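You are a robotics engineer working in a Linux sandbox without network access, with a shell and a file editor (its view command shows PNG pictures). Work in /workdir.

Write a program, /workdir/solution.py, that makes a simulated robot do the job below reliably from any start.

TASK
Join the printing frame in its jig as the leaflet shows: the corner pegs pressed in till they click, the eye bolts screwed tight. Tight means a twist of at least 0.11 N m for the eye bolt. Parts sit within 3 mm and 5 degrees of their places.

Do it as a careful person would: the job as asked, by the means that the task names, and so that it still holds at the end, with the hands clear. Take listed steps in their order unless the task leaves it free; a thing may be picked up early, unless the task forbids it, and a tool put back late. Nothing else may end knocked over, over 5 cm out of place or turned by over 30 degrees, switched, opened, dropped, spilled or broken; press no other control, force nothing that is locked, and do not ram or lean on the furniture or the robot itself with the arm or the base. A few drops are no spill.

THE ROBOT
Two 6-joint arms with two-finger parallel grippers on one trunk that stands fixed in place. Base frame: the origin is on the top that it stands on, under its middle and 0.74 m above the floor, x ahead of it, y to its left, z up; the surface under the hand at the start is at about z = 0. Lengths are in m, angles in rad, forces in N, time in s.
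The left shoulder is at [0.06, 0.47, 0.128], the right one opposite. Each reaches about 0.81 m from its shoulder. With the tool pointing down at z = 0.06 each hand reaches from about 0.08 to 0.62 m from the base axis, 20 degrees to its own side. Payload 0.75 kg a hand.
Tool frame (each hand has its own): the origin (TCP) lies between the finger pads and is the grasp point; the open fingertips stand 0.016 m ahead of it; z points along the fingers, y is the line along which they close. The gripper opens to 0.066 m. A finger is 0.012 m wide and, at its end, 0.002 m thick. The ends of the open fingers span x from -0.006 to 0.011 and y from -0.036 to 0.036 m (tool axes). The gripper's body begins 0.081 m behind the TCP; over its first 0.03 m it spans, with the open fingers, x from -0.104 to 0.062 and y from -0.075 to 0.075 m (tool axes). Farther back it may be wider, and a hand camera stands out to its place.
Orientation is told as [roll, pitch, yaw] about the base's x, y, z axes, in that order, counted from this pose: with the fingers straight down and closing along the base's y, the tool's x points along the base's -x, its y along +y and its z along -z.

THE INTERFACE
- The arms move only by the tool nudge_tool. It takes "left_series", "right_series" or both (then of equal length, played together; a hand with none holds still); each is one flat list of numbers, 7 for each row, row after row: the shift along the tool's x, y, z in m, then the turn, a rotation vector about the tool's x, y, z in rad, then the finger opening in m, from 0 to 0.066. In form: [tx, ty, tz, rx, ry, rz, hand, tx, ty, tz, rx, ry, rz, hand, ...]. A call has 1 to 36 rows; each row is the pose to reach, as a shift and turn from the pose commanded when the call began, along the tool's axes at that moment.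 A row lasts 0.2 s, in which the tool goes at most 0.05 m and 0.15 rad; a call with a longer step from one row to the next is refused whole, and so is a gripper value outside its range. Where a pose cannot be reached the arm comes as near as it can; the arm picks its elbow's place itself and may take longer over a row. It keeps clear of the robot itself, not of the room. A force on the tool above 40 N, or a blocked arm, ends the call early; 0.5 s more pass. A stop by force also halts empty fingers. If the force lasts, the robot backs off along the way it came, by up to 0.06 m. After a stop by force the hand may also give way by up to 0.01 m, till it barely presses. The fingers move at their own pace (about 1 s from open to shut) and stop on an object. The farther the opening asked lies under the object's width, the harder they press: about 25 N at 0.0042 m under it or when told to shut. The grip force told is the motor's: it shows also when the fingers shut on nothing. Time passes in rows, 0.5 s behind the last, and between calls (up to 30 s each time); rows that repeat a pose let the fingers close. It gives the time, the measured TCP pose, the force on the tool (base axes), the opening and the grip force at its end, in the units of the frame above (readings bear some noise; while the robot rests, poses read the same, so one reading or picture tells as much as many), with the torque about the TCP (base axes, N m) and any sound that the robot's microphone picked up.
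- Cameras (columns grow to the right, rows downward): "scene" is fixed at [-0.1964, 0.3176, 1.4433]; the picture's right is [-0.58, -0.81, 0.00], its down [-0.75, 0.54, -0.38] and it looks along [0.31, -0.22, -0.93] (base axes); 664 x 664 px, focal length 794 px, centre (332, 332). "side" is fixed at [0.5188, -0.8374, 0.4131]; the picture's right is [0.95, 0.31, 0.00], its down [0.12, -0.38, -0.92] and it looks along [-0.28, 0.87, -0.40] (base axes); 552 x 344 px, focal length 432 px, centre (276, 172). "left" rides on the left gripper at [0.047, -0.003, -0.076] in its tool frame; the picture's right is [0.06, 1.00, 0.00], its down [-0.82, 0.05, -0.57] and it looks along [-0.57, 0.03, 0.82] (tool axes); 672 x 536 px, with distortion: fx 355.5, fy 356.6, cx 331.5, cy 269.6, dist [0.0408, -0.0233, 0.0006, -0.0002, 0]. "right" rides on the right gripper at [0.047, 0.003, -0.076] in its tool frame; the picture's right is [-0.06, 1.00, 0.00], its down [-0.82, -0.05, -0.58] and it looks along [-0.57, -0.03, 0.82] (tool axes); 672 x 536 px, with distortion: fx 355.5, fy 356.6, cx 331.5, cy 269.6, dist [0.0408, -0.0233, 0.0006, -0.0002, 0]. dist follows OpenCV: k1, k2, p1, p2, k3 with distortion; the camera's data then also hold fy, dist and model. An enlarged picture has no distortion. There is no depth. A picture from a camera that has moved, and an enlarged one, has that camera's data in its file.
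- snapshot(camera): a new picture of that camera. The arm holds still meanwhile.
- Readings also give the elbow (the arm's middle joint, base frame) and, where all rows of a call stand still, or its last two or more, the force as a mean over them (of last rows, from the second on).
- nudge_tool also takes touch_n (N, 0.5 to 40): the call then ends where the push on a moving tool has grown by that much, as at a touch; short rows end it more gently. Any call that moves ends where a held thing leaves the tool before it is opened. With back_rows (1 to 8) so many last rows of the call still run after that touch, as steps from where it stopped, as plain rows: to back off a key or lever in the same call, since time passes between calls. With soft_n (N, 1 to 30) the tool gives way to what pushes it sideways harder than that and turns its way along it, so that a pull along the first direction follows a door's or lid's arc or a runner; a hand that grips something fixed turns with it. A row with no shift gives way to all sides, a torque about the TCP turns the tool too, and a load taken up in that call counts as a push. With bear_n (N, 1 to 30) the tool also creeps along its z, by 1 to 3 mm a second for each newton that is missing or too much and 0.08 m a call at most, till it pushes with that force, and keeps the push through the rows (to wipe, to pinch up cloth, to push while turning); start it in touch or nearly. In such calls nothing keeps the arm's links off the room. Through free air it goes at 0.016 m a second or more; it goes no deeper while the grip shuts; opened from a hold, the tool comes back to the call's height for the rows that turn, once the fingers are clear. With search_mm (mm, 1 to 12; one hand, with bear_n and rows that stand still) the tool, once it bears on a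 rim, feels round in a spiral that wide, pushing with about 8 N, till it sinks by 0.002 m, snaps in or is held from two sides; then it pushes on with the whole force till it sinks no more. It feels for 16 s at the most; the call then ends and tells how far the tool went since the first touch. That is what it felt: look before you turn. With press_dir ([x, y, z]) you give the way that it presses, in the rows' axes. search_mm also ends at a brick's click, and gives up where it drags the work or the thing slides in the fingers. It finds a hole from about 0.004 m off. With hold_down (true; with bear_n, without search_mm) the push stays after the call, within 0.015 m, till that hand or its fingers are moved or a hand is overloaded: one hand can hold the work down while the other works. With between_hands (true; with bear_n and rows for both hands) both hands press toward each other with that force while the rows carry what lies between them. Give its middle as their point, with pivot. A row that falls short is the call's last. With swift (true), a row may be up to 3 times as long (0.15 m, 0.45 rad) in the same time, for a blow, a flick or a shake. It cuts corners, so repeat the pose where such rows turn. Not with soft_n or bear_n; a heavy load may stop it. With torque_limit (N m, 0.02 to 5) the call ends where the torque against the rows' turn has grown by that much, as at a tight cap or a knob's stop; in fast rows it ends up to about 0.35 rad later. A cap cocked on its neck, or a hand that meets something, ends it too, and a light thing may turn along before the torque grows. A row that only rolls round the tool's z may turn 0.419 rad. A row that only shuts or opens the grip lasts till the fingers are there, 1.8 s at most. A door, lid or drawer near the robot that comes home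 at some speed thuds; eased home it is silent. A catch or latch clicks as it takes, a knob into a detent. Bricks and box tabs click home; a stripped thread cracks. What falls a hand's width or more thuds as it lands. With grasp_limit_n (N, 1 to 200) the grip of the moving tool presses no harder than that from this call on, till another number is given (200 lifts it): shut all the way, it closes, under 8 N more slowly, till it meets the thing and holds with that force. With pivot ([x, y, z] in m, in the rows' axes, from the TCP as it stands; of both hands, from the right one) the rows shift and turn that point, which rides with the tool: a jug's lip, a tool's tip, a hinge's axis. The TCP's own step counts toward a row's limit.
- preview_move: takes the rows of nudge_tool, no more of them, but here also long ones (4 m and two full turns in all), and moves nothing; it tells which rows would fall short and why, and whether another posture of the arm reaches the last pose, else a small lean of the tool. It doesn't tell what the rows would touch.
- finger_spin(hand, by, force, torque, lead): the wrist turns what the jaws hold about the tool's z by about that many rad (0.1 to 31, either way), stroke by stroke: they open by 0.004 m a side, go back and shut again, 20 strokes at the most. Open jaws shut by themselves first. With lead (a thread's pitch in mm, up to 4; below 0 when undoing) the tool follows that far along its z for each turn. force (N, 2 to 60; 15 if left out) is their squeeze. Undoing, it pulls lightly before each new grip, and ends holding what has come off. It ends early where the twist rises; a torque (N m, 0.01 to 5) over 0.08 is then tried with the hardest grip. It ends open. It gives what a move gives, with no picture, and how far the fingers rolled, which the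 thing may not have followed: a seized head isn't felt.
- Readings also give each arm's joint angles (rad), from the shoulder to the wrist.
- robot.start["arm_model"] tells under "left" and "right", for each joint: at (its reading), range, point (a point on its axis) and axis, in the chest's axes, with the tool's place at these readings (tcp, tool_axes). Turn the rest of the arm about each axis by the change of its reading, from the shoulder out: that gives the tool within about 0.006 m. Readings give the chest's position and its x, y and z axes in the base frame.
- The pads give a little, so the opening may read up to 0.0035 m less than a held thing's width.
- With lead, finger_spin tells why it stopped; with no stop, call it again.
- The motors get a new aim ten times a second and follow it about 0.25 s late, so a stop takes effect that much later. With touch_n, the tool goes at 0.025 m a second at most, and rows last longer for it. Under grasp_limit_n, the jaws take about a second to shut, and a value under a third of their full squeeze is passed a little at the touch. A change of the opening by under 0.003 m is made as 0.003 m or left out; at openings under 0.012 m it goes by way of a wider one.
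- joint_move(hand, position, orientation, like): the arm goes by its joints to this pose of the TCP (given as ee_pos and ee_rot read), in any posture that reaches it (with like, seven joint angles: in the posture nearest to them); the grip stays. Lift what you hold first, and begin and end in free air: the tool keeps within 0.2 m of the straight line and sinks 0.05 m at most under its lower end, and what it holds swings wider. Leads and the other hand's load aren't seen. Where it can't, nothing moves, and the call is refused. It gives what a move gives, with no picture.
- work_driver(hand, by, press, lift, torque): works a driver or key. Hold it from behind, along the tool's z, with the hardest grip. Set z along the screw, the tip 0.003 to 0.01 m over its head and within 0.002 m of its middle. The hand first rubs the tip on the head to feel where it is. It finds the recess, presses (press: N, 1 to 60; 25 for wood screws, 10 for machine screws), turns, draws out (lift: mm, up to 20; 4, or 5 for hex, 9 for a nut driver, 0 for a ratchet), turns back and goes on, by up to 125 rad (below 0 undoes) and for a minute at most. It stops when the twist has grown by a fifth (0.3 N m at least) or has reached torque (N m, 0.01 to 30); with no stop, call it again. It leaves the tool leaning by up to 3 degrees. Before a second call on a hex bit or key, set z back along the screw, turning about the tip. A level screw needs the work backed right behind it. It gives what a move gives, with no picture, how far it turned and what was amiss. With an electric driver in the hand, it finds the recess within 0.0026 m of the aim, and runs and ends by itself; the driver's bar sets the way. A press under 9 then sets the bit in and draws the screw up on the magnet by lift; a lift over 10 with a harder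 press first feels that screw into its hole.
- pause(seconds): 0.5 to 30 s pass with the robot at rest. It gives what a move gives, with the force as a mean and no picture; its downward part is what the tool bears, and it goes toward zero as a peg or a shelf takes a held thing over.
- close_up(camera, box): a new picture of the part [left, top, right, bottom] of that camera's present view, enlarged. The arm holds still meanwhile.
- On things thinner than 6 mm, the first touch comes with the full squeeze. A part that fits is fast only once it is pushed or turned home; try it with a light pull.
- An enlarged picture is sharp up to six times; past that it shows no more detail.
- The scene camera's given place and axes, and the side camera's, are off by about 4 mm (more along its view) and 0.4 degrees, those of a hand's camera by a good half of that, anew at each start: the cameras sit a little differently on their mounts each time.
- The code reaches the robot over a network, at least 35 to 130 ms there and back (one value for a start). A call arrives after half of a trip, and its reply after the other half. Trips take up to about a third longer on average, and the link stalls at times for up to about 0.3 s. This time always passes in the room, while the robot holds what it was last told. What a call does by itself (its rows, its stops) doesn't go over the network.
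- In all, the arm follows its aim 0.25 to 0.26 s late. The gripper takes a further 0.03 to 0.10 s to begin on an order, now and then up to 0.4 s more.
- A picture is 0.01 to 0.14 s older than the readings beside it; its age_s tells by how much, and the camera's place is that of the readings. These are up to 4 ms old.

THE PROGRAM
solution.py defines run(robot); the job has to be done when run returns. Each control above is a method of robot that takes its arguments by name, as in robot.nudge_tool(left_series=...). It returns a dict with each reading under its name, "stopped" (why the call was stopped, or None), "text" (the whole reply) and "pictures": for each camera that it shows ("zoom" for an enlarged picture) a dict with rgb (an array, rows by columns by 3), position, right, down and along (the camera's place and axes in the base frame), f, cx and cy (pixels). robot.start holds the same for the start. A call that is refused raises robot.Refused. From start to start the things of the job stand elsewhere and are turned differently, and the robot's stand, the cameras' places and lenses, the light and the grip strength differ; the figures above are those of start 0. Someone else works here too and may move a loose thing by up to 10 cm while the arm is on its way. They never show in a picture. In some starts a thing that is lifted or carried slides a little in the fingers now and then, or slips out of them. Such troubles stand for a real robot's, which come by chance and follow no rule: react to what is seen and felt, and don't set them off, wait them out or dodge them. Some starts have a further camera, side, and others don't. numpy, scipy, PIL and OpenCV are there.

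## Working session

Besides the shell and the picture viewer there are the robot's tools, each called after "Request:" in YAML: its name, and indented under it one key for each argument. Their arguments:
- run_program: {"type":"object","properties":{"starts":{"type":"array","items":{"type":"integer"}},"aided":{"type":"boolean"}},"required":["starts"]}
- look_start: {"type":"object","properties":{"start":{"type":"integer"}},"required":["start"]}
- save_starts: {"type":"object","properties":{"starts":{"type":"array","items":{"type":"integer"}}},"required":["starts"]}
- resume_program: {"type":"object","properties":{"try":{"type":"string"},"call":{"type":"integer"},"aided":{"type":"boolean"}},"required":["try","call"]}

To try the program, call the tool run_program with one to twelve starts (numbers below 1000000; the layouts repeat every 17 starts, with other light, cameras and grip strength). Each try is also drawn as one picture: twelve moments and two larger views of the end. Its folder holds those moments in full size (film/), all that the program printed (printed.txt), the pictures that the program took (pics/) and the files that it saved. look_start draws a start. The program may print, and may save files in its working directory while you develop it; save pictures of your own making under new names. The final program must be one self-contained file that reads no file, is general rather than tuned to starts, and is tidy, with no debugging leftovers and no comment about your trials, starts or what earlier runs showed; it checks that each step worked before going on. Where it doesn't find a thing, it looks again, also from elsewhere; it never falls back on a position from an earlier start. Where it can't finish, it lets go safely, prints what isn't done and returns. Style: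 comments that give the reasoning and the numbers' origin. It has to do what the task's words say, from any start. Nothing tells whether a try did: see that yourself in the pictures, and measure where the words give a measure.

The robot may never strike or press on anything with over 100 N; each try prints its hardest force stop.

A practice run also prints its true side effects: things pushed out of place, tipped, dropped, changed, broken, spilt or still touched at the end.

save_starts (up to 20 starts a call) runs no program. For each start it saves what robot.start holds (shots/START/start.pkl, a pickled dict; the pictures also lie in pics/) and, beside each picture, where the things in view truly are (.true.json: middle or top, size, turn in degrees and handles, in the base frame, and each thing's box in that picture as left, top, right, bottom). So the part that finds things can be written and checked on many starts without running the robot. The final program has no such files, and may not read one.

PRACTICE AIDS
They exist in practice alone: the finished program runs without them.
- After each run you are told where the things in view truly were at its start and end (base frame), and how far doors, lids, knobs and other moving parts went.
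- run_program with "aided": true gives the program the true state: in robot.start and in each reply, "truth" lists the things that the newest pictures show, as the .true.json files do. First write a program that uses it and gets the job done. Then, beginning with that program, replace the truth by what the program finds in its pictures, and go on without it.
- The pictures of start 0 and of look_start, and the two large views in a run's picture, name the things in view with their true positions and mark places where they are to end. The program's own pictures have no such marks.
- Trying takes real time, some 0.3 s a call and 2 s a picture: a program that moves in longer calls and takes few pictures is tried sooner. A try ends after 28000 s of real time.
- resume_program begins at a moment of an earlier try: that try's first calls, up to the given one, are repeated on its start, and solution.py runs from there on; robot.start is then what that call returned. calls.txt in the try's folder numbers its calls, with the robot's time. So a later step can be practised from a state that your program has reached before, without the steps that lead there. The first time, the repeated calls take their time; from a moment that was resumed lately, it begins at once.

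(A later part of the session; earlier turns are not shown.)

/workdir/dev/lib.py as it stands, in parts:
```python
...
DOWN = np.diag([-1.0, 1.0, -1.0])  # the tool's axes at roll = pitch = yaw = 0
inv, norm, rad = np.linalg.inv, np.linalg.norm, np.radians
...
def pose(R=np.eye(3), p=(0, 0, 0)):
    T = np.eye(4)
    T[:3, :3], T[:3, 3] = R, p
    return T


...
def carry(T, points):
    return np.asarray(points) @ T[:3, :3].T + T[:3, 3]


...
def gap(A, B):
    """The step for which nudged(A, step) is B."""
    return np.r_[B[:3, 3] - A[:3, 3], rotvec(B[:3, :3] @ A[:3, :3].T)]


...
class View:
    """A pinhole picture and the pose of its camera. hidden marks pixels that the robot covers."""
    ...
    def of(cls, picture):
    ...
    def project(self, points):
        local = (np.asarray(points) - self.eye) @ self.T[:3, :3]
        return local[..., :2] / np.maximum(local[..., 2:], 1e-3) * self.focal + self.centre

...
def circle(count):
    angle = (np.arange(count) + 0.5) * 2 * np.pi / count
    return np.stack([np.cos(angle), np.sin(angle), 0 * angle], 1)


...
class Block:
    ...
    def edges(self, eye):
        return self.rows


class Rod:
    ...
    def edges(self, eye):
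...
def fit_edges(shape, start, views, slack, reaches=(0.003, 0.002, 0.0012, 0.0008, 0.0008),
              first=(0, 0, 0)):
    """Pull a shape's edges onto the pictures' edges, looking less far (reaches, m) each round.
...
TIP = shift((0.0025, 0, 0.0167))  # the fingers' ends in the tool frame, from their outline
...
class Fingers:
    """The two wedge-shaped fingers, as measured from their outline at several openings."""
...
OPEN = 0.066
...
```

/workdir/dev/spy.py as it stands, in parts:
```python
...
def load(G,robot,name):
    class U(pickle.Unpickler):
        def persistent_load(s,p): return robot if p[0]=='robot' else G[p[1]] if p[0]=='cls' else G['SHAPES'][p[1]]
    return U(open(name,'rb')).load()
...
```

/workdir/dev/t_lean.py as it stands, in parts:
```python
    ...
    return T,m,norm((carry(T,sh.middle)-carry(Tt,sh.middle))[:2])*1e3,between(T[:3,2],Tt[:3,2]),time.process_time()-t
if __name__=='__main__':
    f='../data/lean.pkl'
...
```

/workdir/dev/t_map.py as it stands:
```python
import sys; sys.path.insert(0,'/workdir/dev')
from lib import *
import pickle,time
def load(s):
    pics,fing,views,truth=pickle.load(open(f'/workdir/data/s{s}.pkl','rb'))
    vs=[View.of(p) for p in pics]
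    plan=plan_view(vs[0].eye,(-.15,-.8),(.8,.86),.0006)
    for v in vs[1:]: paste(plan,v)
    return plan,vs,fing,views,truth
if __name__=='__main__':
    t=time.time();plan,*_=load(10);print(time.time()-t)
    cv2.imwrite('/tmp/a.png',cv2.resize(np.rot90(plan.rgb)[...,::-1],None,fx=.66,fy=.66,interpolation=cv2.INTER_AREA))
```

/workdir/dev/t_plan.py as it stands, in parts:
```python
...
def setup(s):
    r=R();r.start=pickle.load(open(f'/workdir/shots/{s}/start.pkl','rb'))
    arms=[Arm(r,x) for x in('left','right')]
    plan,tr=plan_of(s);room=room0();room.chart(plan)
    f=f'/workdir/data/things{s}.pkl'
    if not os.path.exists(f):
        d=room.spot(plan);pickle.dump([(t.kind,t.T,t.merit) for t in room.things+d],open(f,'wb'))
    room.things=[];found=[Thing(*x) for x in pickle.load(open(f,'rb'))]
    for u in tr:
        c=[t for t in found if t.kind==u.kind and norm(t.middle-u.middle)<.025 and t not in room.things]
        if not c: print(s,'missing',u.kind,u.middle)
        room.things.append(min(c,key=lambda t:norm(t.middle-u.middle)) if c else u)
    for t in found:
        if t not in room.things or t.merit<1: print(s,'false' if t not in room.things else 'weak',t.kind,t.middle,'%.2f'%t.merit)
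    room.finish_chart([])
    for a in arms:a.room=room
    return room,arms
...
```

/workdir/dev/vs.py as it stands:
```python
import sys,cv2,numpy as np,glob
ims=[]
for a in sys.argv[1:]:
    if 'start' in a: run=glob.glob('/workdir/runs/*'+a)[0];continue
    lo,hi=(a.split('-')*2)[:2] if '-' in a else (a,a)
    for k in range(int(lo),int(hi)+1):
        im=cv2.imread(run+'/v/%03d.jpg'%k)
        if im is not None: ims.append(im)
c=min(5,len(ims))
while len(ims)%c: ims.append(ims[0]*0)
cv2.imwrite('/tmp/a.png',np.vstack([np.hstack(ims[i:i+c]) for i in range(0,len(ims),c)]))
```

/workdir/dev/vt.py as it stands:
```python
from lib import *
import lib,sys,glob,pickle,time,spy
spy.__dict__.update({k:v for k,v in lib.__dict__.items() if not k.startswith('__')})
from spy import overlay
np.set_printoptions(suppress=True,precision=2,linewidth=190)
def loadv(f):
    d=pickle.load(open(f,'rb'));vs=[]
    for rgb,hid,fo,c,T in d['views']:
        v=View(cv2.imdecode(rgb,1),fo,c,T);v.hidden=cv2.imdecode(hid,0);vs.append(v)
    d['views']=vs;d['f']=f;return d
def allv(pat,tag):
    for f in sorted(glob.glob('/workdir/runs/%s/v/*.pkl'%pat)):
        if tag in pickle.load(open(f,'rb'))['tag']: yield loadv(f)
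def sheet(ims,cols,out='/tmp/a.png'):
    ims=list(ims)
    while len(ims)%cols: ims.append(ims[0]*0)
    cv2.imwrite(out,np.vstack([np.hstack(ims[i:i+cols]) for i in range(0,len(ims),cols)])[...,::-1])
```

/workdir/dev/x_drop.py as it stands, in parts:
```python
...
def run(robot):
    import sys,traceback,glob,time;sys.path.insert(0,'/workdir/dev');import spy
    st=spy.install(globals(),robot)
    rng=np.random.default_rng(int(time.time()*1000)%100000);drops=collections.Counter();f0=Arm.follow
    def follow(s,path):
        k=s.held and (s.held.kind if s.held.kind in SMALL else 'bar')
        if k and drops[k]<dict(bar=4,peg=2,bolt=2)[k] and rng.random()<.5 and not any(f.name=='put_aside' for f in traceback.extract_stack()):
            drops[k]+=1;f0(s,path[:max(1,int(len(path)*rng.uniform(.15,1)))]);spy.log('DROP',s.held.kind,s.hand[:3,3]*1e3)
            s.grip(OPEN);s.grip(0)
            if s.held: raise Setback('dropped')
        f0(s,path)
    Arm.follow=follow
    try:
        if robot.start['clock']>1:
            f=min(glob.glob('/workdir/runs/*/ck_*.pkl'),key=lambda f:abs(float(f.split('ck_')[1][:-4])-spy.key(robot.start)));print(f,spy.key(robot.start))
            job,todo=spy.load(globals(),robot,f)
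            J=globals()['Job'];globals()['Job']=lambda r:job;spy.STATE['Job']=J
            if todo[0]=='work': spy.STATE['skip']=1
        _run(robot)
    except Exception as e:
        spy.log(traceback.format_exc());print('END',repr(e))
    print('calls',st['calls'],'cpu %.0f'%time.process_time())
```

```bash
cd /workdir/dev; sed 's/  */ /g' ../runs/041_start117/log.txt | awk '/#699 SET_SMALL/{f=1} f' | grep -v -e 'thing [^p]' -e CHECKP -e PUT_ASIDE -e RECOUNT -e SEARCH | head -75 | cut -c1-160; ./py vs.py 041_start117 48-52
```

```text
 #699 SET_SMALL near right peg
 #699 TAKE peg [ 323.7 -320.7 9.1] cpu 76
 #701 travel right [ 325.6 -313.1 51.8] tilt 0.65
 #703 step r z51.8 [ 0.3 0.3 0.8 -0.4 -2.7 -0.7] F [-0.3 -0.2 -0.3] M-3 w31.5 
 innov right [-0.3 -0.4 -0.2 -0.4 0.7 -0.2]
 examine peg [ 0.5 -0.2 -0.9 9.5 -2.8 14.2] merit 1.11/1.11 nv 2 n 4 v 48
 #706 step r z31.0 [ 1.1 0.1 1. 3.5 -3. 1.5] F [ 0.1 -0.3 0.6] M-5 w31.5 
 #707 step r z25.0 [ 0.4 0.5 -0.1 2.8 -4.6 0.2] F [0. 0.7 0.9] M-3 w31.5 
 #708 step r z19.6 [-0.1 -0.2 -0.3 -2.6 2.3 2.8] F [0.1 0.4 1.2] M-2 w31.5 *
 #709 step r z14.3 [ 0.3 0.4 0.2 -1.8 1.9 2.5] F [0.2 0.9 1.4] M-1 w31.5 *
 #710 step r z9.0 [ 0.1 -0.3 0.4 0.4 2.7 1.9] F [-0.3 -0.5 0.6] M-1 w31.5 *
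 lower left 0.4
 #711 step r z6.0 [ 0.4 -0. -0.3 -0.1 1.1 -0.1] F [-0.1 0.2 0.4] M-3 w31.5 
 #712 grip 0.0 -> 0.1 26.3 moved [-0.8 3.3 0.7 -0.9 -3.8 12.1]
 #713 grip 32.0 -> 31.9 0.1 moved [ 0.1 0. -0. 1.7 -1.3 -1.4]
#713 SETBACK the fingers missed a peg @ take < fetch < set_small < work < run < run < <module> < _run_code < _
 #715 step r z6.4 [-0.1 -0.2 0.2 -2.1 -0.2 0.6] F [-0.5 -0.6 0.1] M2 w31.9 *
 #716 step r z21.6 [ 1.7 0.8 1.3 3.8 -2.9 0.8] F [-0.1 0.2 -1.3] M1 w31.9 *
 #717 step r z37.9 [ 0.9 0.9 0.3 3. -1.9 3.2] F [ 0. -0.4 -1.1] M3 w31.9 *
 #718 step r z53.2 [ 0.9 0.9 1.1 3.7 -2.9 1.9] F [-0.3 1.5 -1.9] M0 w31.9 *
 #719 step r z69.3 [ 1.1 1.3 1. 4.8 -2.4 0.3] F [-0.5 0. -1.4] M3 w31.9 *
 #720 step r z85.2 [ 0.6 1. 1. 4.8 -2.5 1.3] F [ 0. -0.2 -1.6] M0 w31.9 *
 #721 step l z211.2 [ 1.1 0. 2.1 0. -2.9 0.8] F [1.5 0.4 0.9] M2 w0.1 *
 thing peg holder [ 247.5 -214.8 15. ] 1.32 False (array([ 252., -212., 15.]), array([ 4.5, 2.8, -0. ]), -78.0, 0)
 thing pale bar [207.1 149.3 24. ] 1.49 True (array([209., 151., 24.]), array([1.9, 1.7, 0. ]), 90.0, 0)
 thing peg [358.9 253.6 31. ] 1.25 True (array([360., 255., 31.]), array([1.1, 1.4, 0. ]), -164.0, 0)
 thing peg [208.2 253.9 31. ] 1.09 True (array([209., 256., 31.]), array([0.8, 2.1, 0. ]), -81.0, 0)
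 thing peg [355.1 44. 31. ] 1.14 True (array([360., 45., 31.]), array([4.9, 1. , 0. ]), -52.0, 1)
 thing peg [ 315.1 -320.8 9.1] 1.21 False (array([ 321., -318., 8.]), array([ 5.9, 2.8, -1.1]), 146.0, 79)
 #740 SET_SMALL near right peg
 #740 TAKE peg [ 315.1 -320.8 9.1] cpu 80
 #740 travel right [ 321.2 -315.8 51.6] tilt 0.65
 #742 step r z51.6 [ 0.8 0.1 -0.2 -0.9 -2.1 2.2] F [-1.6 -1.2 -0.2] M0 w31.9 
 innov right [-0.3 -0.1 0. -0.2 -0.9 -0.3]
 examine peg [ 0.5 -0.2 -0.8 10.4 -12.4 10.5] merit 1.15/1.15 nv 3 n 4 v 49
 #745 step r z31.0 [-0.2 0.6 0.5 -1.6 -3. 2.4] F [ 0.6 -0.1 0.7] M-2 w31.9 
 #746 step r z25.0 [ 0. -0.6 0.3 -3. -0.3 0.5] F [-0.2 0. 1. ] M-1 w31.9 
 #747 step r z19.8 [ 0.3 0.3 -0.2 2.4 -2.5 -1.4] F [1.1 0.3 0.8] M3 w31.9 *
 #748 step r z14.4 [ 0. -0.2 -0. -0.7 3.9 -0.7] F [-0.1 -0.3 1.1] M-3 w31.9 *
 #749 step r z9.0 [0.5 0.3 0.2 0.3 2.1 0.9] F [1.1 1. 0.9] M-2 w31.9 *
 lower left 0.2
 #750 step r z6.0 [0.1 0.2 0.1 3.3 0.6 1.4] F [1. 0.1 1.3] M-4 w31.9 
 #751 grip 0.0 -> 0.1 25.6 moved [ 1.5 -1.4 -0.3 -7.6 -5.7 0.3]
 #752 grip 32.0 -> 31.9 0.0 moved [-0.5 -0.3 -1.2 -2.5 1.9 0.6]
#752 SETBACK the fingers missed a peg @ take < fetch < set_small < work < run < run < <module> < _run_code < _
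 #754 step r z4.6 [ 0.1 -0.4 -0.1 -1.9 -1.5 1.8] F [0.8 0.4 0.1] M1 w31.9 *
 #755 step r z19.5 [ 0.8 0.3 -0. 0.5 0.4 -1.1] F [ 0.5 0. -1.2] M0 w31.9 *
 #756 step r z34.5 [ 0.6 0.5 0.1 3.4 -6.2 -0. ] F [ 0.8 0. -1.5] M-1 w31.9 *
 #757 step r z49.6 [ 0.6 0.2 0.7 -0.8 -0.6 -0.7] F [ 0.7 -0.3 -1.4] M-5 w31.9 *
 #758 step r z65.2 [ 1.3 0.6 0.9 3.3 -7.5 0.7] F [ 0.8 0. -0.6] M-4 w31.9 *
 #759 step r z81.1 [ 1.3 0.4 1.1 3.3 -6.3 0.2] F [ 0.4 -0.2 -0.2] M-1 w31.9 *
 #760 step l z213.2 [ 1.5 0.5 1. -1.9 -6. 4.2] F [ 2.1 0. -0.3] M3 w0.1 *
 thing peg holder [ 247.5 -214.8 15. ] 1.32 False (array([ 252., -212., 15.]), array([ 4.5, 2.8, -0. ]), -78.0, 0)
 thing pale bar [207.1 149.3 24. ] 1.49 True (array([209., 151., 24.]), array([1.9, 1.7, 0. ]), 90.0, 0)
 thing peg [358.9 253.6 31. ] 1.25 True (array([360., 255., 31.]), array([1.1, 1.4, 0. ]), -164.0, 0)
 thing peg [208.2 253.9 31. ] 1.09 True (array([209., 256., 31.]), array([0.8, 2.1, 0. ]), -81.0, 0)
 thing peg [355.1 44. 31. ] 1.14 True (array([360., 45., 31.]), array([4.9, 1. , 0. ]), -52.0, 1)
 thing peg [ 307.4 -321.3 9.1] 1.22 False (array([ 313., -318., 8.]), array([ 5.6, 3.3, -1.1]), 122.0, 79)
 #779 SET_SMALL near right peg
 #779 TAKE peg [ 307.4 -321.3 9.1] cpu 84
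 #779 travel right [ 315.1 -321.5 52.5] tilt 0.65
 #781 step r z52.5 [ 0.6 -0.9 -0.3 -1.1 0.6 -2.4] F [-2.1 -0.7 -0.8] M3 w31.9 
 innov right [-0. 0.4 -0.1 -1.3 0. 0.4]
 examine peg [ 0.4 -0.3 -1.3 0.6 12.8 -2.6] merit 1.22/1.22 nv 3 n 4 v 50
 #784 step r z31.1 [ 0.2 -0. 0.5 -2.8 -3.4 -4.1] F [1.1 0.4 1. ] M1 w31.9 
 #785 step r z25.1 [-0.1 -0.3 0.2 -3.1 -3.5 -4.6] F [ 0.1 -0.2 0.4] M-1 w31.9 
 #786 step r z19.9 [-1. -0.7 -0.7 -1.5 7.1 3.7] F [-1. -1.5 1.3] M0 w31.9 *
 #787 step r z14.5 [-0.3 -0.5 -0.2 -2.1 3.1 1.4] F [-0.1 -0.1 1.1] M-2 w31.9 *
 #788 step r z9.1 [-0. -0.2 -0.4 -2.3 3. 1.1] F [1. 0. 1.5] M-4 w31.9 *
 lower left -0.4
 #789 step r z6.1 [-0.6 -0.6 -0.8 -3.3 3. 1.4] F [0.5 0.1 1.4] M1 w31.9 
 #790 step r z6.1 [-0.6 -0.3 -0.6 2.4 3.4 4.2] F [ 0.8 -0.1 -2.5] M4 w31.9 
 #791 step r z6.1 [-0.2 -0.3 0.2 1.5 1.5 6.9] F [ 1.6 0.3 -0.7] M-3 w31.9 
 #792 step r z6.1 [ 0.2 -0.2 0.2 -0.3 -0.3 2. ] F [0.3 0.1 0.1] M1 w31.9 
 #793 grip 0.0 -> 0.1 25.4 moved [ 0.7 0.4 0.2 0.4 -3.9 -5.7]
```

View /tmp/a.png

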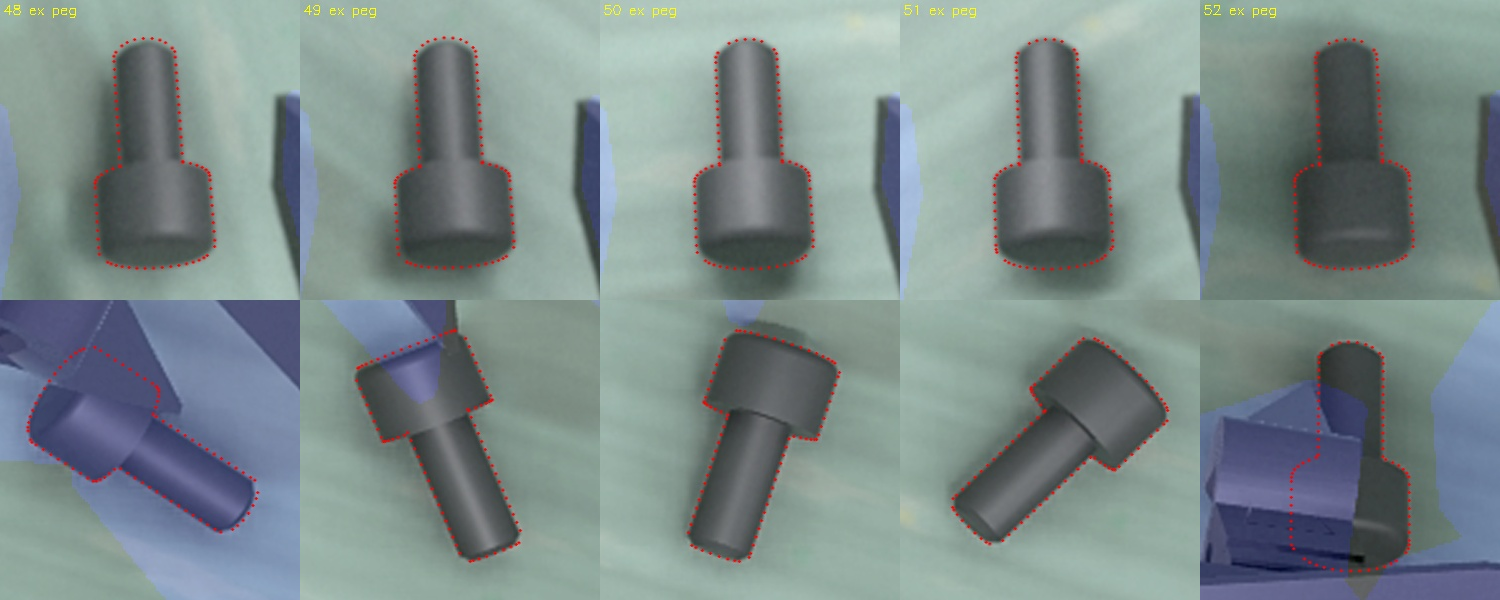

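```bash
cd /workdir/dev; cat tools.py | head -60; cat ds.py; ./lg 041_start117 150 | grep -e 'grip 0.0' -e SET_SM -e took -e SETB -e 'in hand'| head -50; ls ../runs/041_start117; ls ../runs/041_start117/pics | wc -l
```

```text
from t_map import *
def truthT(t):
    n=t['name'];y=rad(t['yaw']);c=np.array(t['centre'])
    kind={'pale long bar':'pale bar','dark long bar':'dark bar','short bar':'short bar','corner peg':'peg','eye bolt':'bolt','peg holder':'peg holder','eye bolt holder':'bolt holder'}.get(n)
    if kind is None: return None,None
    if kind in('peg','bolt'):
        R=turn(Z*y)@turn(X*rad(t['tilt']));return kind,pose(R,c)@shift(-SHAPES[kind].middle)
    return kind,flat(c[0],c[1],c[2]-t['size'][2]/2,y+(0 if 'long' in n else np.pi/2))
def overlay(view,shape,T,size=400,pad=1.15,centre=None,radius=None,gamma=.7):
    m=carry(T,shape.middle if centre is None else centre);c=view.project(m);r=(radius or shape.radius)*pad*view.scale(m);k=size/2/r
    M=np.array([[k,0,size/2-k*c[0]],[0,k,size/2-k*c[1]]])
    im=cv2.warpAffine(view.rgb,M,(size,size),flags=cv2.INTER_CUBIC);im=(255*(im/255.)**gamma).astype('u1')
    hid=cv2.warpAffine(view.hidden,M,(size,size),flags=0)>0;im[hid,2]=np.minimum(im[hid,2].astype(int)+40,255)
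    if isinstance(shape,EyeBolt): shape.skin=shape.skins[FINE];e=shape.skin[abs((unit(shape.skin[:,3:])*unit(carry(inv(T),view.eye)-shape.skin[:,:3])).sum(1))<.13][::3]
    else: e=shape.edges(carry(inv(T),view.eye))
    for u in (view.project(carry(T,e[:,:3]))-c)*k+size/2: cv2.circle(im,(int(u[0]*16),int(u[1]*16)),14,(255,0,0),-1,cv2.LINE_AA,4)
    return im
def sheet(ims,cols,out='/tmp/a.png'):
    ims=list(ims)
    while len(ims)%cols: ims.append(ims[0]*0)
    cv2.imwrite(out,np.vstack([np.hstack(ims[i:i+cols]) for i in range(0,len(ims),cols)])[...,::-1])
def plan_of(s):
    plan,vs,fing,views,truth=load(s)
    for y in (.47,-.47): plan.hide([np.vstack([circle(8)*.07+(.06,y,0),circle(8)*.06+(.04,y,.2),circle(8)*.06+(-.05,y*.89,.43)]),np.vstack([circle(8)*.06+(-.05,y*.89,.43),circle(8)*.12+(-.32,y*.62,.43),circle(8)*.12+(-.32,y*.62,.2)])])
    plan.hide([box_corners((-.5,-1,0),(-.06,1,0))])
    return plan,[Thing(*truthT(t)) for t in truth if truthT(t)[0]]
def room0(): return Room([np.array([.06,y,.128]) for y in(.47,-.47)])
from vt import *
import os
NAMES=sorted(f[:-4] for f in os.listdir('/workdir/data/set'))
def room0(): return Room([np.array([.06,y,.128]) for y in(.47,-.47)])
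def get(name):
    d=loadv(f'/workdir/data/set/{name}.pkl');plan=d['views'][0];room=room0();room.jig=Thing('jig',d['jig']);room.fixed.append(Thing('leaflet',d['leaf']));room.ground=Ground(plan,room.jig)
    return plan,room,[Thing(*t) for t in d['truth']],d
 #58 grip 0.0 -> 28.2 33.3 moved [ 0.1 -0.1 0.1 -1.2 -1.6 0. ]
 took left 0.028 tilts 0.06 0.00 to [445.8 129.8 11.5]
 #90 grip 0.0 -> 29.3 32.9 moved [-0.3 0.3 0.1 -0. -0. 1. ]
 took left 0.03 tilts 0.00 0.00 to [357.3 147.8 12. ]
 in hand [ 0. 0.1 -0.5 13.2 1.7 -5.5] merit 0.74 0.50 n 11 v 4
 in hand [ 0.1 -0. 0. -2.4 0.2 0.1] merit 0.72 0.47 n 12 v 5
 #130 grip 0.0 -> 29.3 33.4 moved [ 0.1 0.1 0.1 2.2 -0.2 -1. ]
 took left 0.03 tilts 0.00 0.00 to [206.7 148.6 12. ]
 in hand [-0.9 0.1 0.6 10.1 -1.5 -1.4] merit 0.97 0.50 n 11 v 8
 in hand [ 0.3 0. -0.3 -4.2 0.7 1.1] merit 1.05 0.45 n 12 v 9
 #171 grip 0.0 -> 29.0 32.9 moved [-1. 0.2 0.1 2.1 2.9 -0.9]
 took left 0.03 tilts 0.50 0.50 to [282.6 253.5 12. ]
 in hand [ -1.1 0.1 3.4 4. -18.2 -5.1] merit 1.14 0.55 n 11 v 12
 in hand [ -0. -0.1 -0.2 4.4 -13.6 5.1] merit 1.17 0.55 n 12 v 13
 in hand [ -0.2 -0. -0.1 -2.3 -67.8 -0.8] merit 1.09 0.50 n 12 v 14
 in hand [-0.1 0. -0.2 -1.5 1.6 -1.7] merit 1.09 0.50 n 12 v 15
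 in hand [-0. -0. 0.1 2.6 -2.1 -0.1] merit 1.14 0.49 n 12 v 16
 in hand [ 0.4 0. -0.3 4.2 70.2 -1.1] merit 1.16 0.53 n 12 v 17
 in hand [ -0.2 0. -0. -10.1 -68.6 -0.8] merit 1.08 0.49 n 12 v 18
 in hand [-0. -0.1 -0.1 5.1 0.3 3. ] merit 1.11 0.49 n 12 v 19
 in hand [ 0.2 -0.1 -0.2 13.7 73.9 0.5] merit 1.18 0.44 n 12 v 20
 #258 grip 0.0 -> 29.0 33.1 moved [ 0.6 -0.1 0.5 1.4 -2.5 0. ]
 took right 0.03 tilts 0.00 0.00 to [281.5 42.9 12. ]
 in hand [ -3. -2.8 4.8 -14.5 -47.8 5.8] merit 1.11 0.59 n 31 v 23
 in hand [ 2.4 -0.6 -4.9 17.2 76.4 -4.2] merit 1.10 0.53 n 12 v 24
 in hand [-0.1 -0.2 0.2 13.8 -1.6 0.3] merit 1.19 0.54 n 12 v 25
 in hand [ 0. -0.1 -0.1 8. -0.8 -0.6] merit 1.19 0.54 n 12 v 26
 in hand [ -1.1 0. -0.4 1. -87. -0.3] merit 1.22 0.41 n 32 v 27
 #303 SET_SMALL far left peg
 #320 grip 0.0 -> 16.4 33.2 moved [-0.6 0.2 -0.5 3.5 2. -2.3]
 took left 0.018 tilts 0.01 0.04 to [ 86.2 -79.8 4.7]
 #354 grip 0.0 -> 16.4 32.9 moved [-0.1 0.4 -0.1 1.6 -1.3 -3.6]
 took left 0.018 tilts 0.56 0.82 to [358.8 252.4 21. ]
 in hand [-0.6 0.3 1.7 0. 19.9 1.6] merit 1.25 0.70 n 3 v 32
 #377 grip 0.0 -> 0.1 23.4 moved [ 0.7 -0.7 -0.1 -6.1 2.8 0.4]
 #388 SET_SMALL near left peg
 #406 grip 0.0 -> 0.1 26.1 moved [-1.6 1.2 1.3 1.3 -4.7 12.4]
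#407 SETBACK the fingers missed a peg @ take < fetch < set_small < work < run < run < <module> < _run_code < _
 #434 SET_SMALL near left peg
 #451 grip 0.0 -> 16.4 32.7 moved [ 0.7 0.4 -0.2 2.3 0.1 6.9]
 took left 0.018 tilts 0.49 0.87 to [208.8 253.8 21. ]
 in hand [ -0.2 0.2 0.9 7.8 -10.6 7.3] merit 1.09 0.51 n 3 v 36
 #474 grip 0.0 -> 0.1 23.6 moved [ 0.8 -0.7 -0.3 -0.7 3.2 2.4]
 #487 SET_SMALL far right peg
 #503 grip 0.0 -> 0.1 25.9 moved [ 0.4 0.7 0.9 4.6 -0.6 -7.1]
#504 SETBACK the fingers missed a peg @ take < fetch < set_small < work < run < run < <module> < _run_code < _
 #531 SET_SMALL far right peg
 #542 grip 0.0 -> 0.1 25.6 moved [ 2. -1. -0.8 0.8 3.9 -9.9]
#543 SETBACK the fingers missed a peg @ take < fetch < set_small < work < run < run < <module> < _run_code < _
 #571 SET_SMALL far right peg
calls.txt
ck_10.1774.pkl
ck_10.7973.pkl
ck_11.3961.pkl
ck_12.1214.pkl
ck_12.8493.pkl
ck_13.4774.pkl
ck_14.1271.pkl
ck_14.7273.pkl
ck_15.3978.pkl
ck_16.0417.pkl
ck_4.0133.pkl
ck_5.0275.pkl
ck_6.2444.pkl
ck_6.9085.pkl
ck_8.3586.pkl
ck_9.5755.pkl
film
film.png
joints.txt
log.txt
pics
plan1.pkl
plan10.pkl
plan11.pkl
plan12.pkl
plan13.pkl
plan14.pkl
plan15.pkl
plan16.pkl
plan2.pkl
plan3.pkl
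plan4.pkl
plan5.pkl
plan6.pkl
plan7.pkl
plan8.pkl
plan9.pkl
printed.txt
solution.py
v
560
```

```bash
cd /workdir/dev; cat t_fing2.py; cat vt.py; cat rp.py; ls ../runs/041_start117/pics | head -12; cat ../runs/041_start117/pics/000_right.json; ls ../shots | wc -l
```

```text
from tools import *
from scipy.sparse import lil_matrix
np.set_printoptions(suppress=True,precision=2,linewidth=160)
out=pickle.load(open('/workdir/data/fing.pkl','rb'))
def edges(g,w):
    xa,xb,zt,dy,xc,yc,xd,zd,th=g*1e-3
    rows=[]
    for s in(1,-1):
        y=w/2+dy
        A=np.array([xa,s*y,zt]);B=np.array([xb,s*y,zt]);C=np.array([xc,s*(y+yc),-.03]);A2=A+s*Y*th;D=np.array([xd,s*(y+.025),zd])
        for a,b,o,n in((A,B,Z,6),(B,C,-X,10),(A2,D,Z+s*Y,10)):
            t=np.linspace(.15,.85,n)[:,None];rows.append(np.c_[a+t*(b-a),np.tile(np.r_[unit(b-a),o],(n,1))])
    return np.vstack(rows)
g0=np.array([6,-6,16,0,-25,0,15,-15,1.2]);gs=np.array([3,3,3,1,20,5,20,20,1.])
N=len(out);x=np.r_[g0,np.zeros(N*6)]
def cam(i,x): return nudged(out[i][3],x[9+6*i:15+6*i]*1e-3)
for reach in(30,15,8,4,3):
    obs=[]
    for i,o in enumerate(out):
        for w,rgb in [(.066,o[2])]+[(w+.066-o[6],im) for w,im in o[7][:2]]:
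            v=View(rgb,o[4],o[5],cam(i,x));e=edges(x[:9],w)
            f,n,st,seen=seek_edges(v,e[:,:3],e[:,3:6],e[:,6:9],np.ones(len(e)),reach)
            obs.append((i,w,v,f,n,(st>.05)*seen*(1 if w==.066 else .3)))
    def res(x):
        r=[]
        for i,w,v,f,n,wt in obs:
            v.T=cam(i,x);r.append(((v.project(edges(x[:9],w)[:,:3])-f)*n).sum(1)*wt)
        return np.r_[np.concatenate(r),(x[:9]-g0)/gs,(x[9:].reshape(-1,6)/[2.5,2.5,2.5,4,4,4]).ravel()]
    S=lil_matrix((len(res(x)),len(x)));S[:,:9]=1
    for k,o in enumerate(obs): S[52*k:52*k+52,9+6*o[0]:15+6*o[0]]=1
    for j in range(len(x)): S[52*len(obs)+j,j]=1
    x=least_squares(res,x,jac_sparsity=S,loss='soft_l1',max_nfev=15).x
    print(reach,x[:9],np.median(np.abs(res(x)[:52*len(obs)].reshape(-1,3,52)[:,0])))
c=x[9:].reshape(-1,6);print(c.mean(0),c.std(0));print(c[:12])
print('true pos',np.array([cam(i,x)[:3,3] for i in range(N)])[::2].std(0)*1e3,'given',np.array([o[3][:3,3] for o in out])[::2].std(0)*1e3)
from lib import *
import lib,sys,glob,pickle,time,spy
spy.__dict__.update({k:v for k,v in lib.__dict__.items() if not k.startswith('__')})
from spy import overlay
np.set_printoptions(suppress=True,precision=2,linewidth=190)
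def loadv(f):
    d=pickle.load(open(f,'rb'));vs=[]
    for rgb,hid,fo,c,T in d['views']:
        v=View(cv2.imdecode(rgb,1),fo,c,T);v.hidden=cv2.imdecode(hid,0);vs.append(v)
    d['views']=vs;d['f']=f;return d
def allv(pat,tag):
    for f in sorted(glob.glob('/workdir/runs/%s/v/*.pkl'%pat)):
        if tag in pickle.load(open(f,'rb'))['tag']: yield loadv(f)
def sheet(ims,cols,out='/tmp/a.png'):
    ims=list(ims)
    while len(ims)%cols: ims.append(ims[0]*0)
    cv2.imwrite(out,np.vstack([np.hstack(ims[i:i+cols]) for i in range(0,len(ims),cols)])[...,::-1])
"""replay helpers for runs without spy"""
from vt import *
import json,os
def pic(run,n):
    f=glob.glob(f'/workdir/runs/{run}/pics/{n:03d}_*.json')[0];d=json.load(open(f));d['rgb']=cv2.imread(f[:-4]+'png')[...,::-1];return View.of(d)
def surveys(run):
    out=[]
    for f in sorted(glob.glob(f'/workdir/runs/{run}/pics/*_zoom.json'),key=lambda f:int(os.path.basename(f).split('_')[0])):
        out.append(int(os.path.basename(f).split('_')[0]))
    return [n for n in out if all(n+k in out for k in range(9))]
def plan_at(run,n,eye=None):
    vs=[pic(run,n+k) for k in range(9)]
    eye=vs[0].eye.copy() if eye is None else eye
    plan=plan_view(eye,(-0.06,-0.8),(0.8,0.86),0.0006)
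    for v in vs: v.T[:3,3]=eye;paste(plan,v)
    return plan
def room_of(run):
    S=surveys(run);plan=plan_at(run,S[0]);room=Room([np.array([.06,y,.128]) for y in(.47,-.47)]);room.chart(plan);room.spot(plan);room.finish_chart();return room,plan,S
000_left.json
000_left.png
000_right.json
000_right.png
000_scene.json
000_scene.png
000_side.json
000_side.png
013_zoom.json
013_zoom.png
014_zoom.json
014_zoom.png
{"position": [0.3501, -0.4678, 0.2797], "right": [0.0607, 0.9981, -0.0051], "down": [0.8246, -0.0472, 0.5637], "along": [0.5625, -0.0384, -0.8259], "f": 355.5, "cx": 331.5, "cy": 269.6, "fy": 356.6, "dist": [0.0408, -0.0233, 0.0006, -0.0002, 0], "model": "radial", "age_s": 0.103}17
```

```bash
cd /workdir/dev; cat parts/b_geom.py parts/c_vision.py
```

```text
# ---------------------------------------------------------------- poses and kinematics

X, Y, Z = np.eye(3)
DOWN = np.diag([-1.0, 1.0, -1.0])  # the tool's axes at roll = pitch = yaw = 0
inv, norm, rad = np.linalg.inv, np.linalg.norm, np.radians


def unit(v):
    return v / np.maximum(norm(v, axis=-1, keepdims=True), 1e-12)


def wrap(angle, period=2 * np.pi):
    return (angle + period / 2) % period - period / 2


def turn(vector):
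    return cv2.Rodrigues(np.asarray(vector, float))[0]


def rotvec(R):
    return Rotation.from_matrix(R[:3, :3]).as_rotvec()


def pose(R=np.eye(3), p=(0, 0, 0)):
    T = np.eye(4)
    T[:3, :3], T[:3, 3] = R, p
    return T


def shift(p):
    return pose(p=p)


def flat(x, y, z, yaw):
    return pose(turn(Z * yaw), (x, y, z))


def heading(v):
    return np.arctan2(v[1], v[0])


def headings(step):
    """All round, at that many degrees apart."""
    return rad(range(0, 360, step))


def between(a, b):
    return np.arctan2(norm(np.cross(a, b)), np.dot(a, b))


def swing(a, b):
    """The shortest turn that takes direction a to direction b."""
    return turn(unit(np.cross(a, b)) * between(a, b))


def carry(T, points):
    return np.asarray(points) @ T[:3, :3].T + T[:3, 3]


def nudged(T, step):
    """T shifted by step[:3] and turned about its own origin by step[3:], in the outer axes."""
    return pose(turn(step[3:]) @ T[:3, :3], T[:3, 3] + step[:3])


def gap(A, B):
    """The step for which nudged(A, step) is B."""
    return np.r_[B[:3, 3] - A[:3, 3], rotvec(B[:3, :3] @ A[:3, :3].T)]


class Chain:
    """One arm's kinematics: waist, shoulder, elbow, then a roll-pitch-roll wrist.

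    Lengths and ranges come from robot.start["arm_model"]. Its third joint is a dummy, and the
    left arm counts its three rolling joints the other way round; here both arms count alike.
    """
    REAL = [0, 1, 3, 4, 5, 6]

    def __init__(self, model, chest):
        points = np.array(model["point"])[self.REAL] + chest
        mirror = np.sign(model["axis"][0][2])
        self.sign = np.array([mirror, 1, 1, mirror, 1, mirror])
        q = self.joints(model["at"])
        self.low, self.high = np.array(model["range"])[self.REAL].T
        self.shoulder = points[1]
        self.upper = (turn(Z * q[0]) @ turn(Y * q[1])).T @ (points[2] - points[1]) * (1, 0, 1)
        self.fore = norm(points[4] - points[2])
        self.hand = norm(np.add(model["tcp"], chest) - points[4])

    def joints(self, reading):
        return np.array(reading)[self.REAL] * self.sign

    def frames(self, q):
        """The tool's pose, a point on each joint's axis, and the axes."""
        waist = turn(Z * q[0])
        elbow = self.shoulder + waist @ turn(Y * q[1]) @ self.upper
        fore = waist @ turn(Y * (q[1] + q[2] - np.pi / 2)) @ turn(X * q[3])
        wrist = elbow + fore[:, 0] * self.fore
        R = fore @ turn(Y * q[4]) @ turn(X * q[5]) @ turn(Y * np.pi / 2)
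        points = np.array([self.shoulder, self.shoulder, elbow, wrist, wrist, wrist])
        axes = np.array([Z, waist[:, 1], waist[:, 1], fore[:, 0], fore[:, 1], R[:, 2]])
        return pose(R, wrist + R[:, 2] * self.hand), points, axes

    def tool(self, q):
        return self.frames(q)[0]

    def solve(self, T, near=None):
        """Joint angles for the tool pose T (elbow up), or None if it is too far away.

        With near, the wrist's angles are those next to it, even beyond a joint's range.
        """
        wrist = T[:3, 3] - T[:3, 2] * self.hand - self.shoulder
        out, far, upper = np.hypot(*wrist[:2]), norm(wrist), norm(self.upper)
        cosine = (upper ** 2 + far ** 2 - self.fore ** 2) / (2 * upper * far)
        if abs(cosine) > 1:
            return None
        lean = np.arctan2(out, wrist[2]) - np.arccos(cosine)
        shoulder = lean - np.arctan2(self.upper[0], self.upper[2])
        pitch = np.arctan2(out - upper * np.sin(lean), wrist[2] - upper * np.cos(lean))
        fore = turn(Z * heading(wrist)) @ turn(Y * (pitch - np.pi / 2))
        M = fore.T @ T[:3, :3] @ turn(-Y * np.pi / 2)
        q = np.array([heading(wrist), shoulder, pitch - shoulder, np.arctan2(M[1, 0], -M[2, 0]),
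                      np.arccos(np.clip(M[0, 0], -1, 1)), np.arctan2(M[0, 1], M[0, 2])])
        return q if near is None else near + wrap(q - near)

    def margin(self, q):
        return min((q - self.low).min(), (self.high - q).min())


# ---------------------------------------------------------------- pictures

def blur(image, sigma):
    return cv2.GaussianBlur(image, (0, 0), sigma)


def disc(radius):
    return cv2.getStructuringElement(cv2.MORPH_ELLIPSE, (2 * int(radius) + 1,) * 2)


def grow(mask, radius):
    return cv2.dilate(mask.astype(np.uint8), disc(radius)) > 0


def shrink(mask, radius):
    return cv2.erode(mask.astype(np.uint8), disc(radius)) > 0


def median(image, seen, width):
    """A median filter over the seen pixels: the others become black and white in turn."""
    chequer = (np.indices(seen.shape).sum(0) % 2 * 255).T
    filled = np.where(seen.T, np.clip(image, 0, 255).T, chequer).T
    return cv2.medianBlur(np.ascontiguousarray(filled, np.uint8), int(width) | 1).astype(np.float32)


def opponents(colours):
    """Logarithms of brightness, of red over green and of yellow over blue."""
    r, g, b = np.moveaxis(np.log(colours + 8), -1, 0)
    return np.stack([(r + g + b) / 3, 1.5 * (r - g), (r + g) / 2 - b], -1)


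def ground_grid(low, high, cell, z=0.0):
    """Points of a level plane; as a picture, its columns follow x and its rows y."""
    x, y = np.meshgrid(np.arange(low[0], high[0], cell, dtype=np.float32),
                       np.arange(low[1], high[1], cell, dtype=np.float32))
    return np.stack([x, y, np.full_like(x, z)], -1)


class View:
    """A pinhole picture and the pose of its camera. hidden marks pixels that the robot covers."""

    def __init__(self, rgb, focal, centre, T):
        self.rgb, self.focal, self.centre, self.T = rgb, focal, np.asarray(centre, float), T
        self.hidden = np.zeros(rgb.shape[:2], np.uint8)

    @classmethod
    def of(cls, picture):
        # The given centre counts from the picture's corner, arrays from the first pixel's middle.
        f, centre = picture["f"], np.array([picture["cx"], picture["cy"]]) - 0.5
        axes = np.array([picture["right"], picture["down"], picture["along"]]).T
        T = pose(Rotation.from_matrix(axes).as_matrix(), picture["position"])
        view = cls(np.ascontiguousarray(picture["rgb"]), f, centre, T)
        if picture.get("dist") is not None:
            K = np.array([[f, 0, centre[0]], [0, f, centre[1]], [0, 0, 1]])
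            lens = K.copy()
            lens[1, 1] = picture.get("fy", f)
            maps = cv2.initUndistortRectifyMap(lens, np.array(picture["dist"], float), None, K,
                                               view.hidden.shape[::-1], cv2.CV_32FC1)
            view.rgb = cv2.remap(view.rgb, *maps, cv2.INTER_CUBIC, borderMode=cv2.BORDER_REPLICATE)
            view.hidden = cv2.remap(view.hidden, *maps, cv2.INTER_NEAREST, borderValue=1)
        return view

    @property
    def eye(self):
        return self.T[:3, 3]

    def project(self, points):
        local = (np.asarray(points) - self.eye) @ self.T[:3, :3]
        return local[..., :2] / np.maximum(local[..., 2:], 1e-3) * self.focal + self.centre

    def on_plane(self, pixels, z):
        xy = (np.asarray(pixels, float) - self.centre) / self.focal
        rays = xy @ self.T[:3, :2].T + self.T[:3, 2]
        return self.eye + rays * (z - self.eye[2]) / np.minimum(rays[..., 2:], -1e-3)

    def scale(self, point):
        """Pixels to the metre at that point."""
        return self.focal / max((point - self.eye) @ self.T[:3, 2], 0.02)

    def sample(self, pixels):
        """Colours at a 2-D array of pixel positions, and which of them are really seen."""
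        pixels = np.clip(pixels, -9, 9999).astype(np.float32)
        colours = cv2.remap(self.rgb, pixels, None, cv2.INTER_LINEAR,
                            borderMode=cv2.BORDER_REPLICATE)
        hidden = cv2.remap(self.hidden, pixels, None, cv2.INTER_NEAREST, borderValue=1)
        return colours.astype(np.float32), hidden == 0

    def without(self, bodies, margin=0):
        view = copy.copy(self)
        view.hidden = self.hidden.copy()
        view.hide(bodies, margin)
        return view

    def covered(self, bodies, margin):
        """A mask of what the bodies cover."""
        return View(self.rgb, self.focal, self.centre, self.T).without(bodies, margin).hidden > 0

    def softened(self, sigma):
        """A copy that may be sampled sparsely without aliasing."""
        view = copy.copy(self)
        if sigma > 0.6:
            view.rgb = blur(self.rgb, sigma)
        return view

    def look_at(self, points):
        return self.sample(self.project(points))

    def hide(self, bodies, margin=0):
        """Mark what convex bodies (each given by its corners) cover."""
        for corners in bodies:
            depth = (corners - self.eye) @ self.T[:3, 2] - 0.01
            front, back = depth > 0, depth <= 0
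            if not front.any():
                continue
            # What lies behind the camera is cut off, 1 cm ahead of it.
            share = (depth[front, None] / (depth[front, None] - depth[back]))[..., None]
            cut = corners[front, None] * (1 - share) + corners[back] * share
            pixels = self.project(np.vstack([corners[front], cut.reshape(-1, 3)]))
            hull = cv2.convexHull(np.clip(pixels, -3e4, 3e4).round().astype(np.int32))
            cv2.fillConvexPoly(self.hidden, hull, 1)
            if margin:
                cv2.polylines(self.hidden, [hull], True, 1, 2 * margin)


def plan_view(eye, low, high, cell):
    """A blank view from the same eye, looking straight down, to paste several pictures into."""
    size = np.ceil(np.subtract(high, low) / cell).astype(int)
    centre = ((eye[0] - low[0]) / cell, (high[1] - eye[1]) / cell)
    view = View(np.zeros((size[1], size[0], 3), np.uint8), eye[2] / cell, centre,
                pose(np.diag([1.0, -1.0, -1.0]), eye))
    view.hidden[:] = 1
    return view


def paste(plan, view):
    """Both share one eye, so a homography maps one on the other whatever the depth."""
    rows, columns = view.hidden.shape
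    corners = np.float32([[0, 0], [columns, 0], [columns, rows], [0, rows]])
    H = cv2.getPerspectiveTransform(corners, np.float32(plan.project(view.on_plane(corners, 0))))
    size = plan.hidden.shape[::-1]
    seen = shrink(cv2.warpPerspective(1 - view.hidden, H, size, flags=cv2.INTER_NEAREST), 2)
    plan.rgb[seen] = cv2.warpPerspective(view.rgb, H, size, flags=cv2.INTER_CUBIC)[seen]
    plan.hidden[seen] = 0


def grain(colours, usable):
    """The fine pattern of a surface, free of exposure, colour cast and soft shadows.

    Band-passed logarithms of brightness and of two colour ratios; tanh keeps a few hard edges
    from outvoting the faint streaks and paint spots.
    """
    weight = usable.astype(np.float32)
    channels = opponents(colours) * weight[..., None]
    fine, wide = (blur(channels, s) / (blur(weight, s)[..., None] + 1e-3) for s in (1.0, 5.0))
    return np.tanh((fine - wide) / 0.06) * weight[..., None]


def match_patches(first, second, usable, reach, half=18, stride=18):
    """Where patches of first lie in second: (row, column, shift, sharpness of the peak)."""
    found = []
    share = cv2.blur(usable.astype(np.float32), (2 * half + 1,) * 2)
    edge = half + reach
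    for i in range(edge, len(first) - edge, stride):
        for j in range(edge, first.shape[1] - edge, stride):
            if share[i, j] < 0.65 or not usable[i, j]:
                continue
            score = cv2.matchTemplate(second[i - edge:i + edge + 1, j - edge:j + edge + 1],
                                      first[i - half:i + half + 1, j - half:j + half + 1],
                                      cv2.TM_CCORR_NORMED)
            _, best, _, (u, v) = cv2.minMaxLoc(score)
            if best < 0.4 or min(u, v) == 0 or max(u, v) == 2 * reach:
                continue
            s = score[v - 1:v + 2, u - 1:u + 2].astype(float)
            cross = (s[0, 2] + s[2, 0] - s[0, 0] - s[2, 2]) / 4
            bend = np.array([[2 * best - s[1, 0] - s[1, 2], cross],
                             [cross, 2 * best - s[0, 1] - s[2, 1]]])
            if np.linalg.det(bend) > 1e-6:
                slope = np.array([s[1, 2] - s[1, 0], s[2, 1] - s[0, 1]]) / 2
                offset = np.array([u, v]) - reach + np.clip(np.linalg.solve(bend, slope), -1, 1)
                found.append((i, j, offset, np.linalg.cholesky(bend / (1.1 - best)).T))
    return found
```

```bash
cd /workdir/dev; head -3 ../runs/041_start117/calls.txt | cut -c1-300; cat > t_mount.py <<'EOF'
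from rp import *
def told():
    out={}
    for s in range(17):
        st=pickle.load(open(f'/workdir/shots/{s}/start.pkl','rb'))
        for side in('left','right'):
            R=Rotation.from_euler('xyz',st[side+'_ee_rot']).as_matrix();out.setdefault(side,[]).append(inv(pose(R@DOWN,st[side+'_ee_pos']))@View.of(st['pictures'][side]).T)
    return out
TOLD=told()
def cases():
    seen=set()
    for r in sorted(glob.glob('/workdir/runs/*'))[::-1]:
        s=int(r.split('start')[1])
        for side in('left','right'):
            f=f'{r}/pics/000_{side}.json'
            if (s,side) in seen or not os.path.exists(f) or not os.path.exists(f[:-4]+'png'): continue
            seen.add((s,side));d=json.load(open(f));d['rgb']=cv2.imread(f[:-4]+'png')[...,::-1];v=View.of(d);v.T=TOLD[side][0];yield s,side,v
def show(v,T):
    im=(255*(v.rgb/255.)**.6).astype('u1');e=Fingers(OPEN).edges(0)
    for u in v.project(carry(T,e[:,:3])): cv2.circle(im,(int(u[0]*16),int(u[1]*16)),14,(255,0,0),-1,cv2.LINE_AA,4)
    return im[170:]
if __name__=='__main__':
    print([np.std([gap(T[0],t) for t in T],0)*1e3 for T in TOLD.values()])
    R=[];ims=[]
    for s,side,v in cases():
        T,met,_=fit_edges(Fingers(OPEN),TIP,[v],[0.003]*3+[0.004]*3,(0.01,0.006,0.003,0.0015,0.001,0.0006))
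        R.append(np.r_[gap(TIP,T)*1e3,met])
        if met<.85 or s==117: print(s,side,R[-1]);ims.append(show(v,T))
    R=np.array(R);print(len(R),R.mean(0),R.std(0),abs(R).max(0));sheet(ims[:6],2)
EOF
./py t_mount.py
```

```text
1 1.4 s joint_move
2 2.1 s joint_move
3 4.1 s nudge_tool
[array([0.47, 0.36, 0.21, 0.76, 0.91, 0.81]), array([0.63, 0.64, 0.09, 0.84, 1.13, 0.98])]
117 left [ 1.15  0.32 -2.86  0.05 -0.09 -0.19  1.  ]
117 right [-2.27  1.92  3.9  -0.85  0.08  0.26  0.9 ]
98 [ 0.98 -0.23 -1.22 -0.02  0.01  0.1   0.99] [1.87 1.3  2.29 0.37 0.19 0.51 0.02] [5.6  3.54 8.91 1.04 0.56 1.16 1.  ]
```

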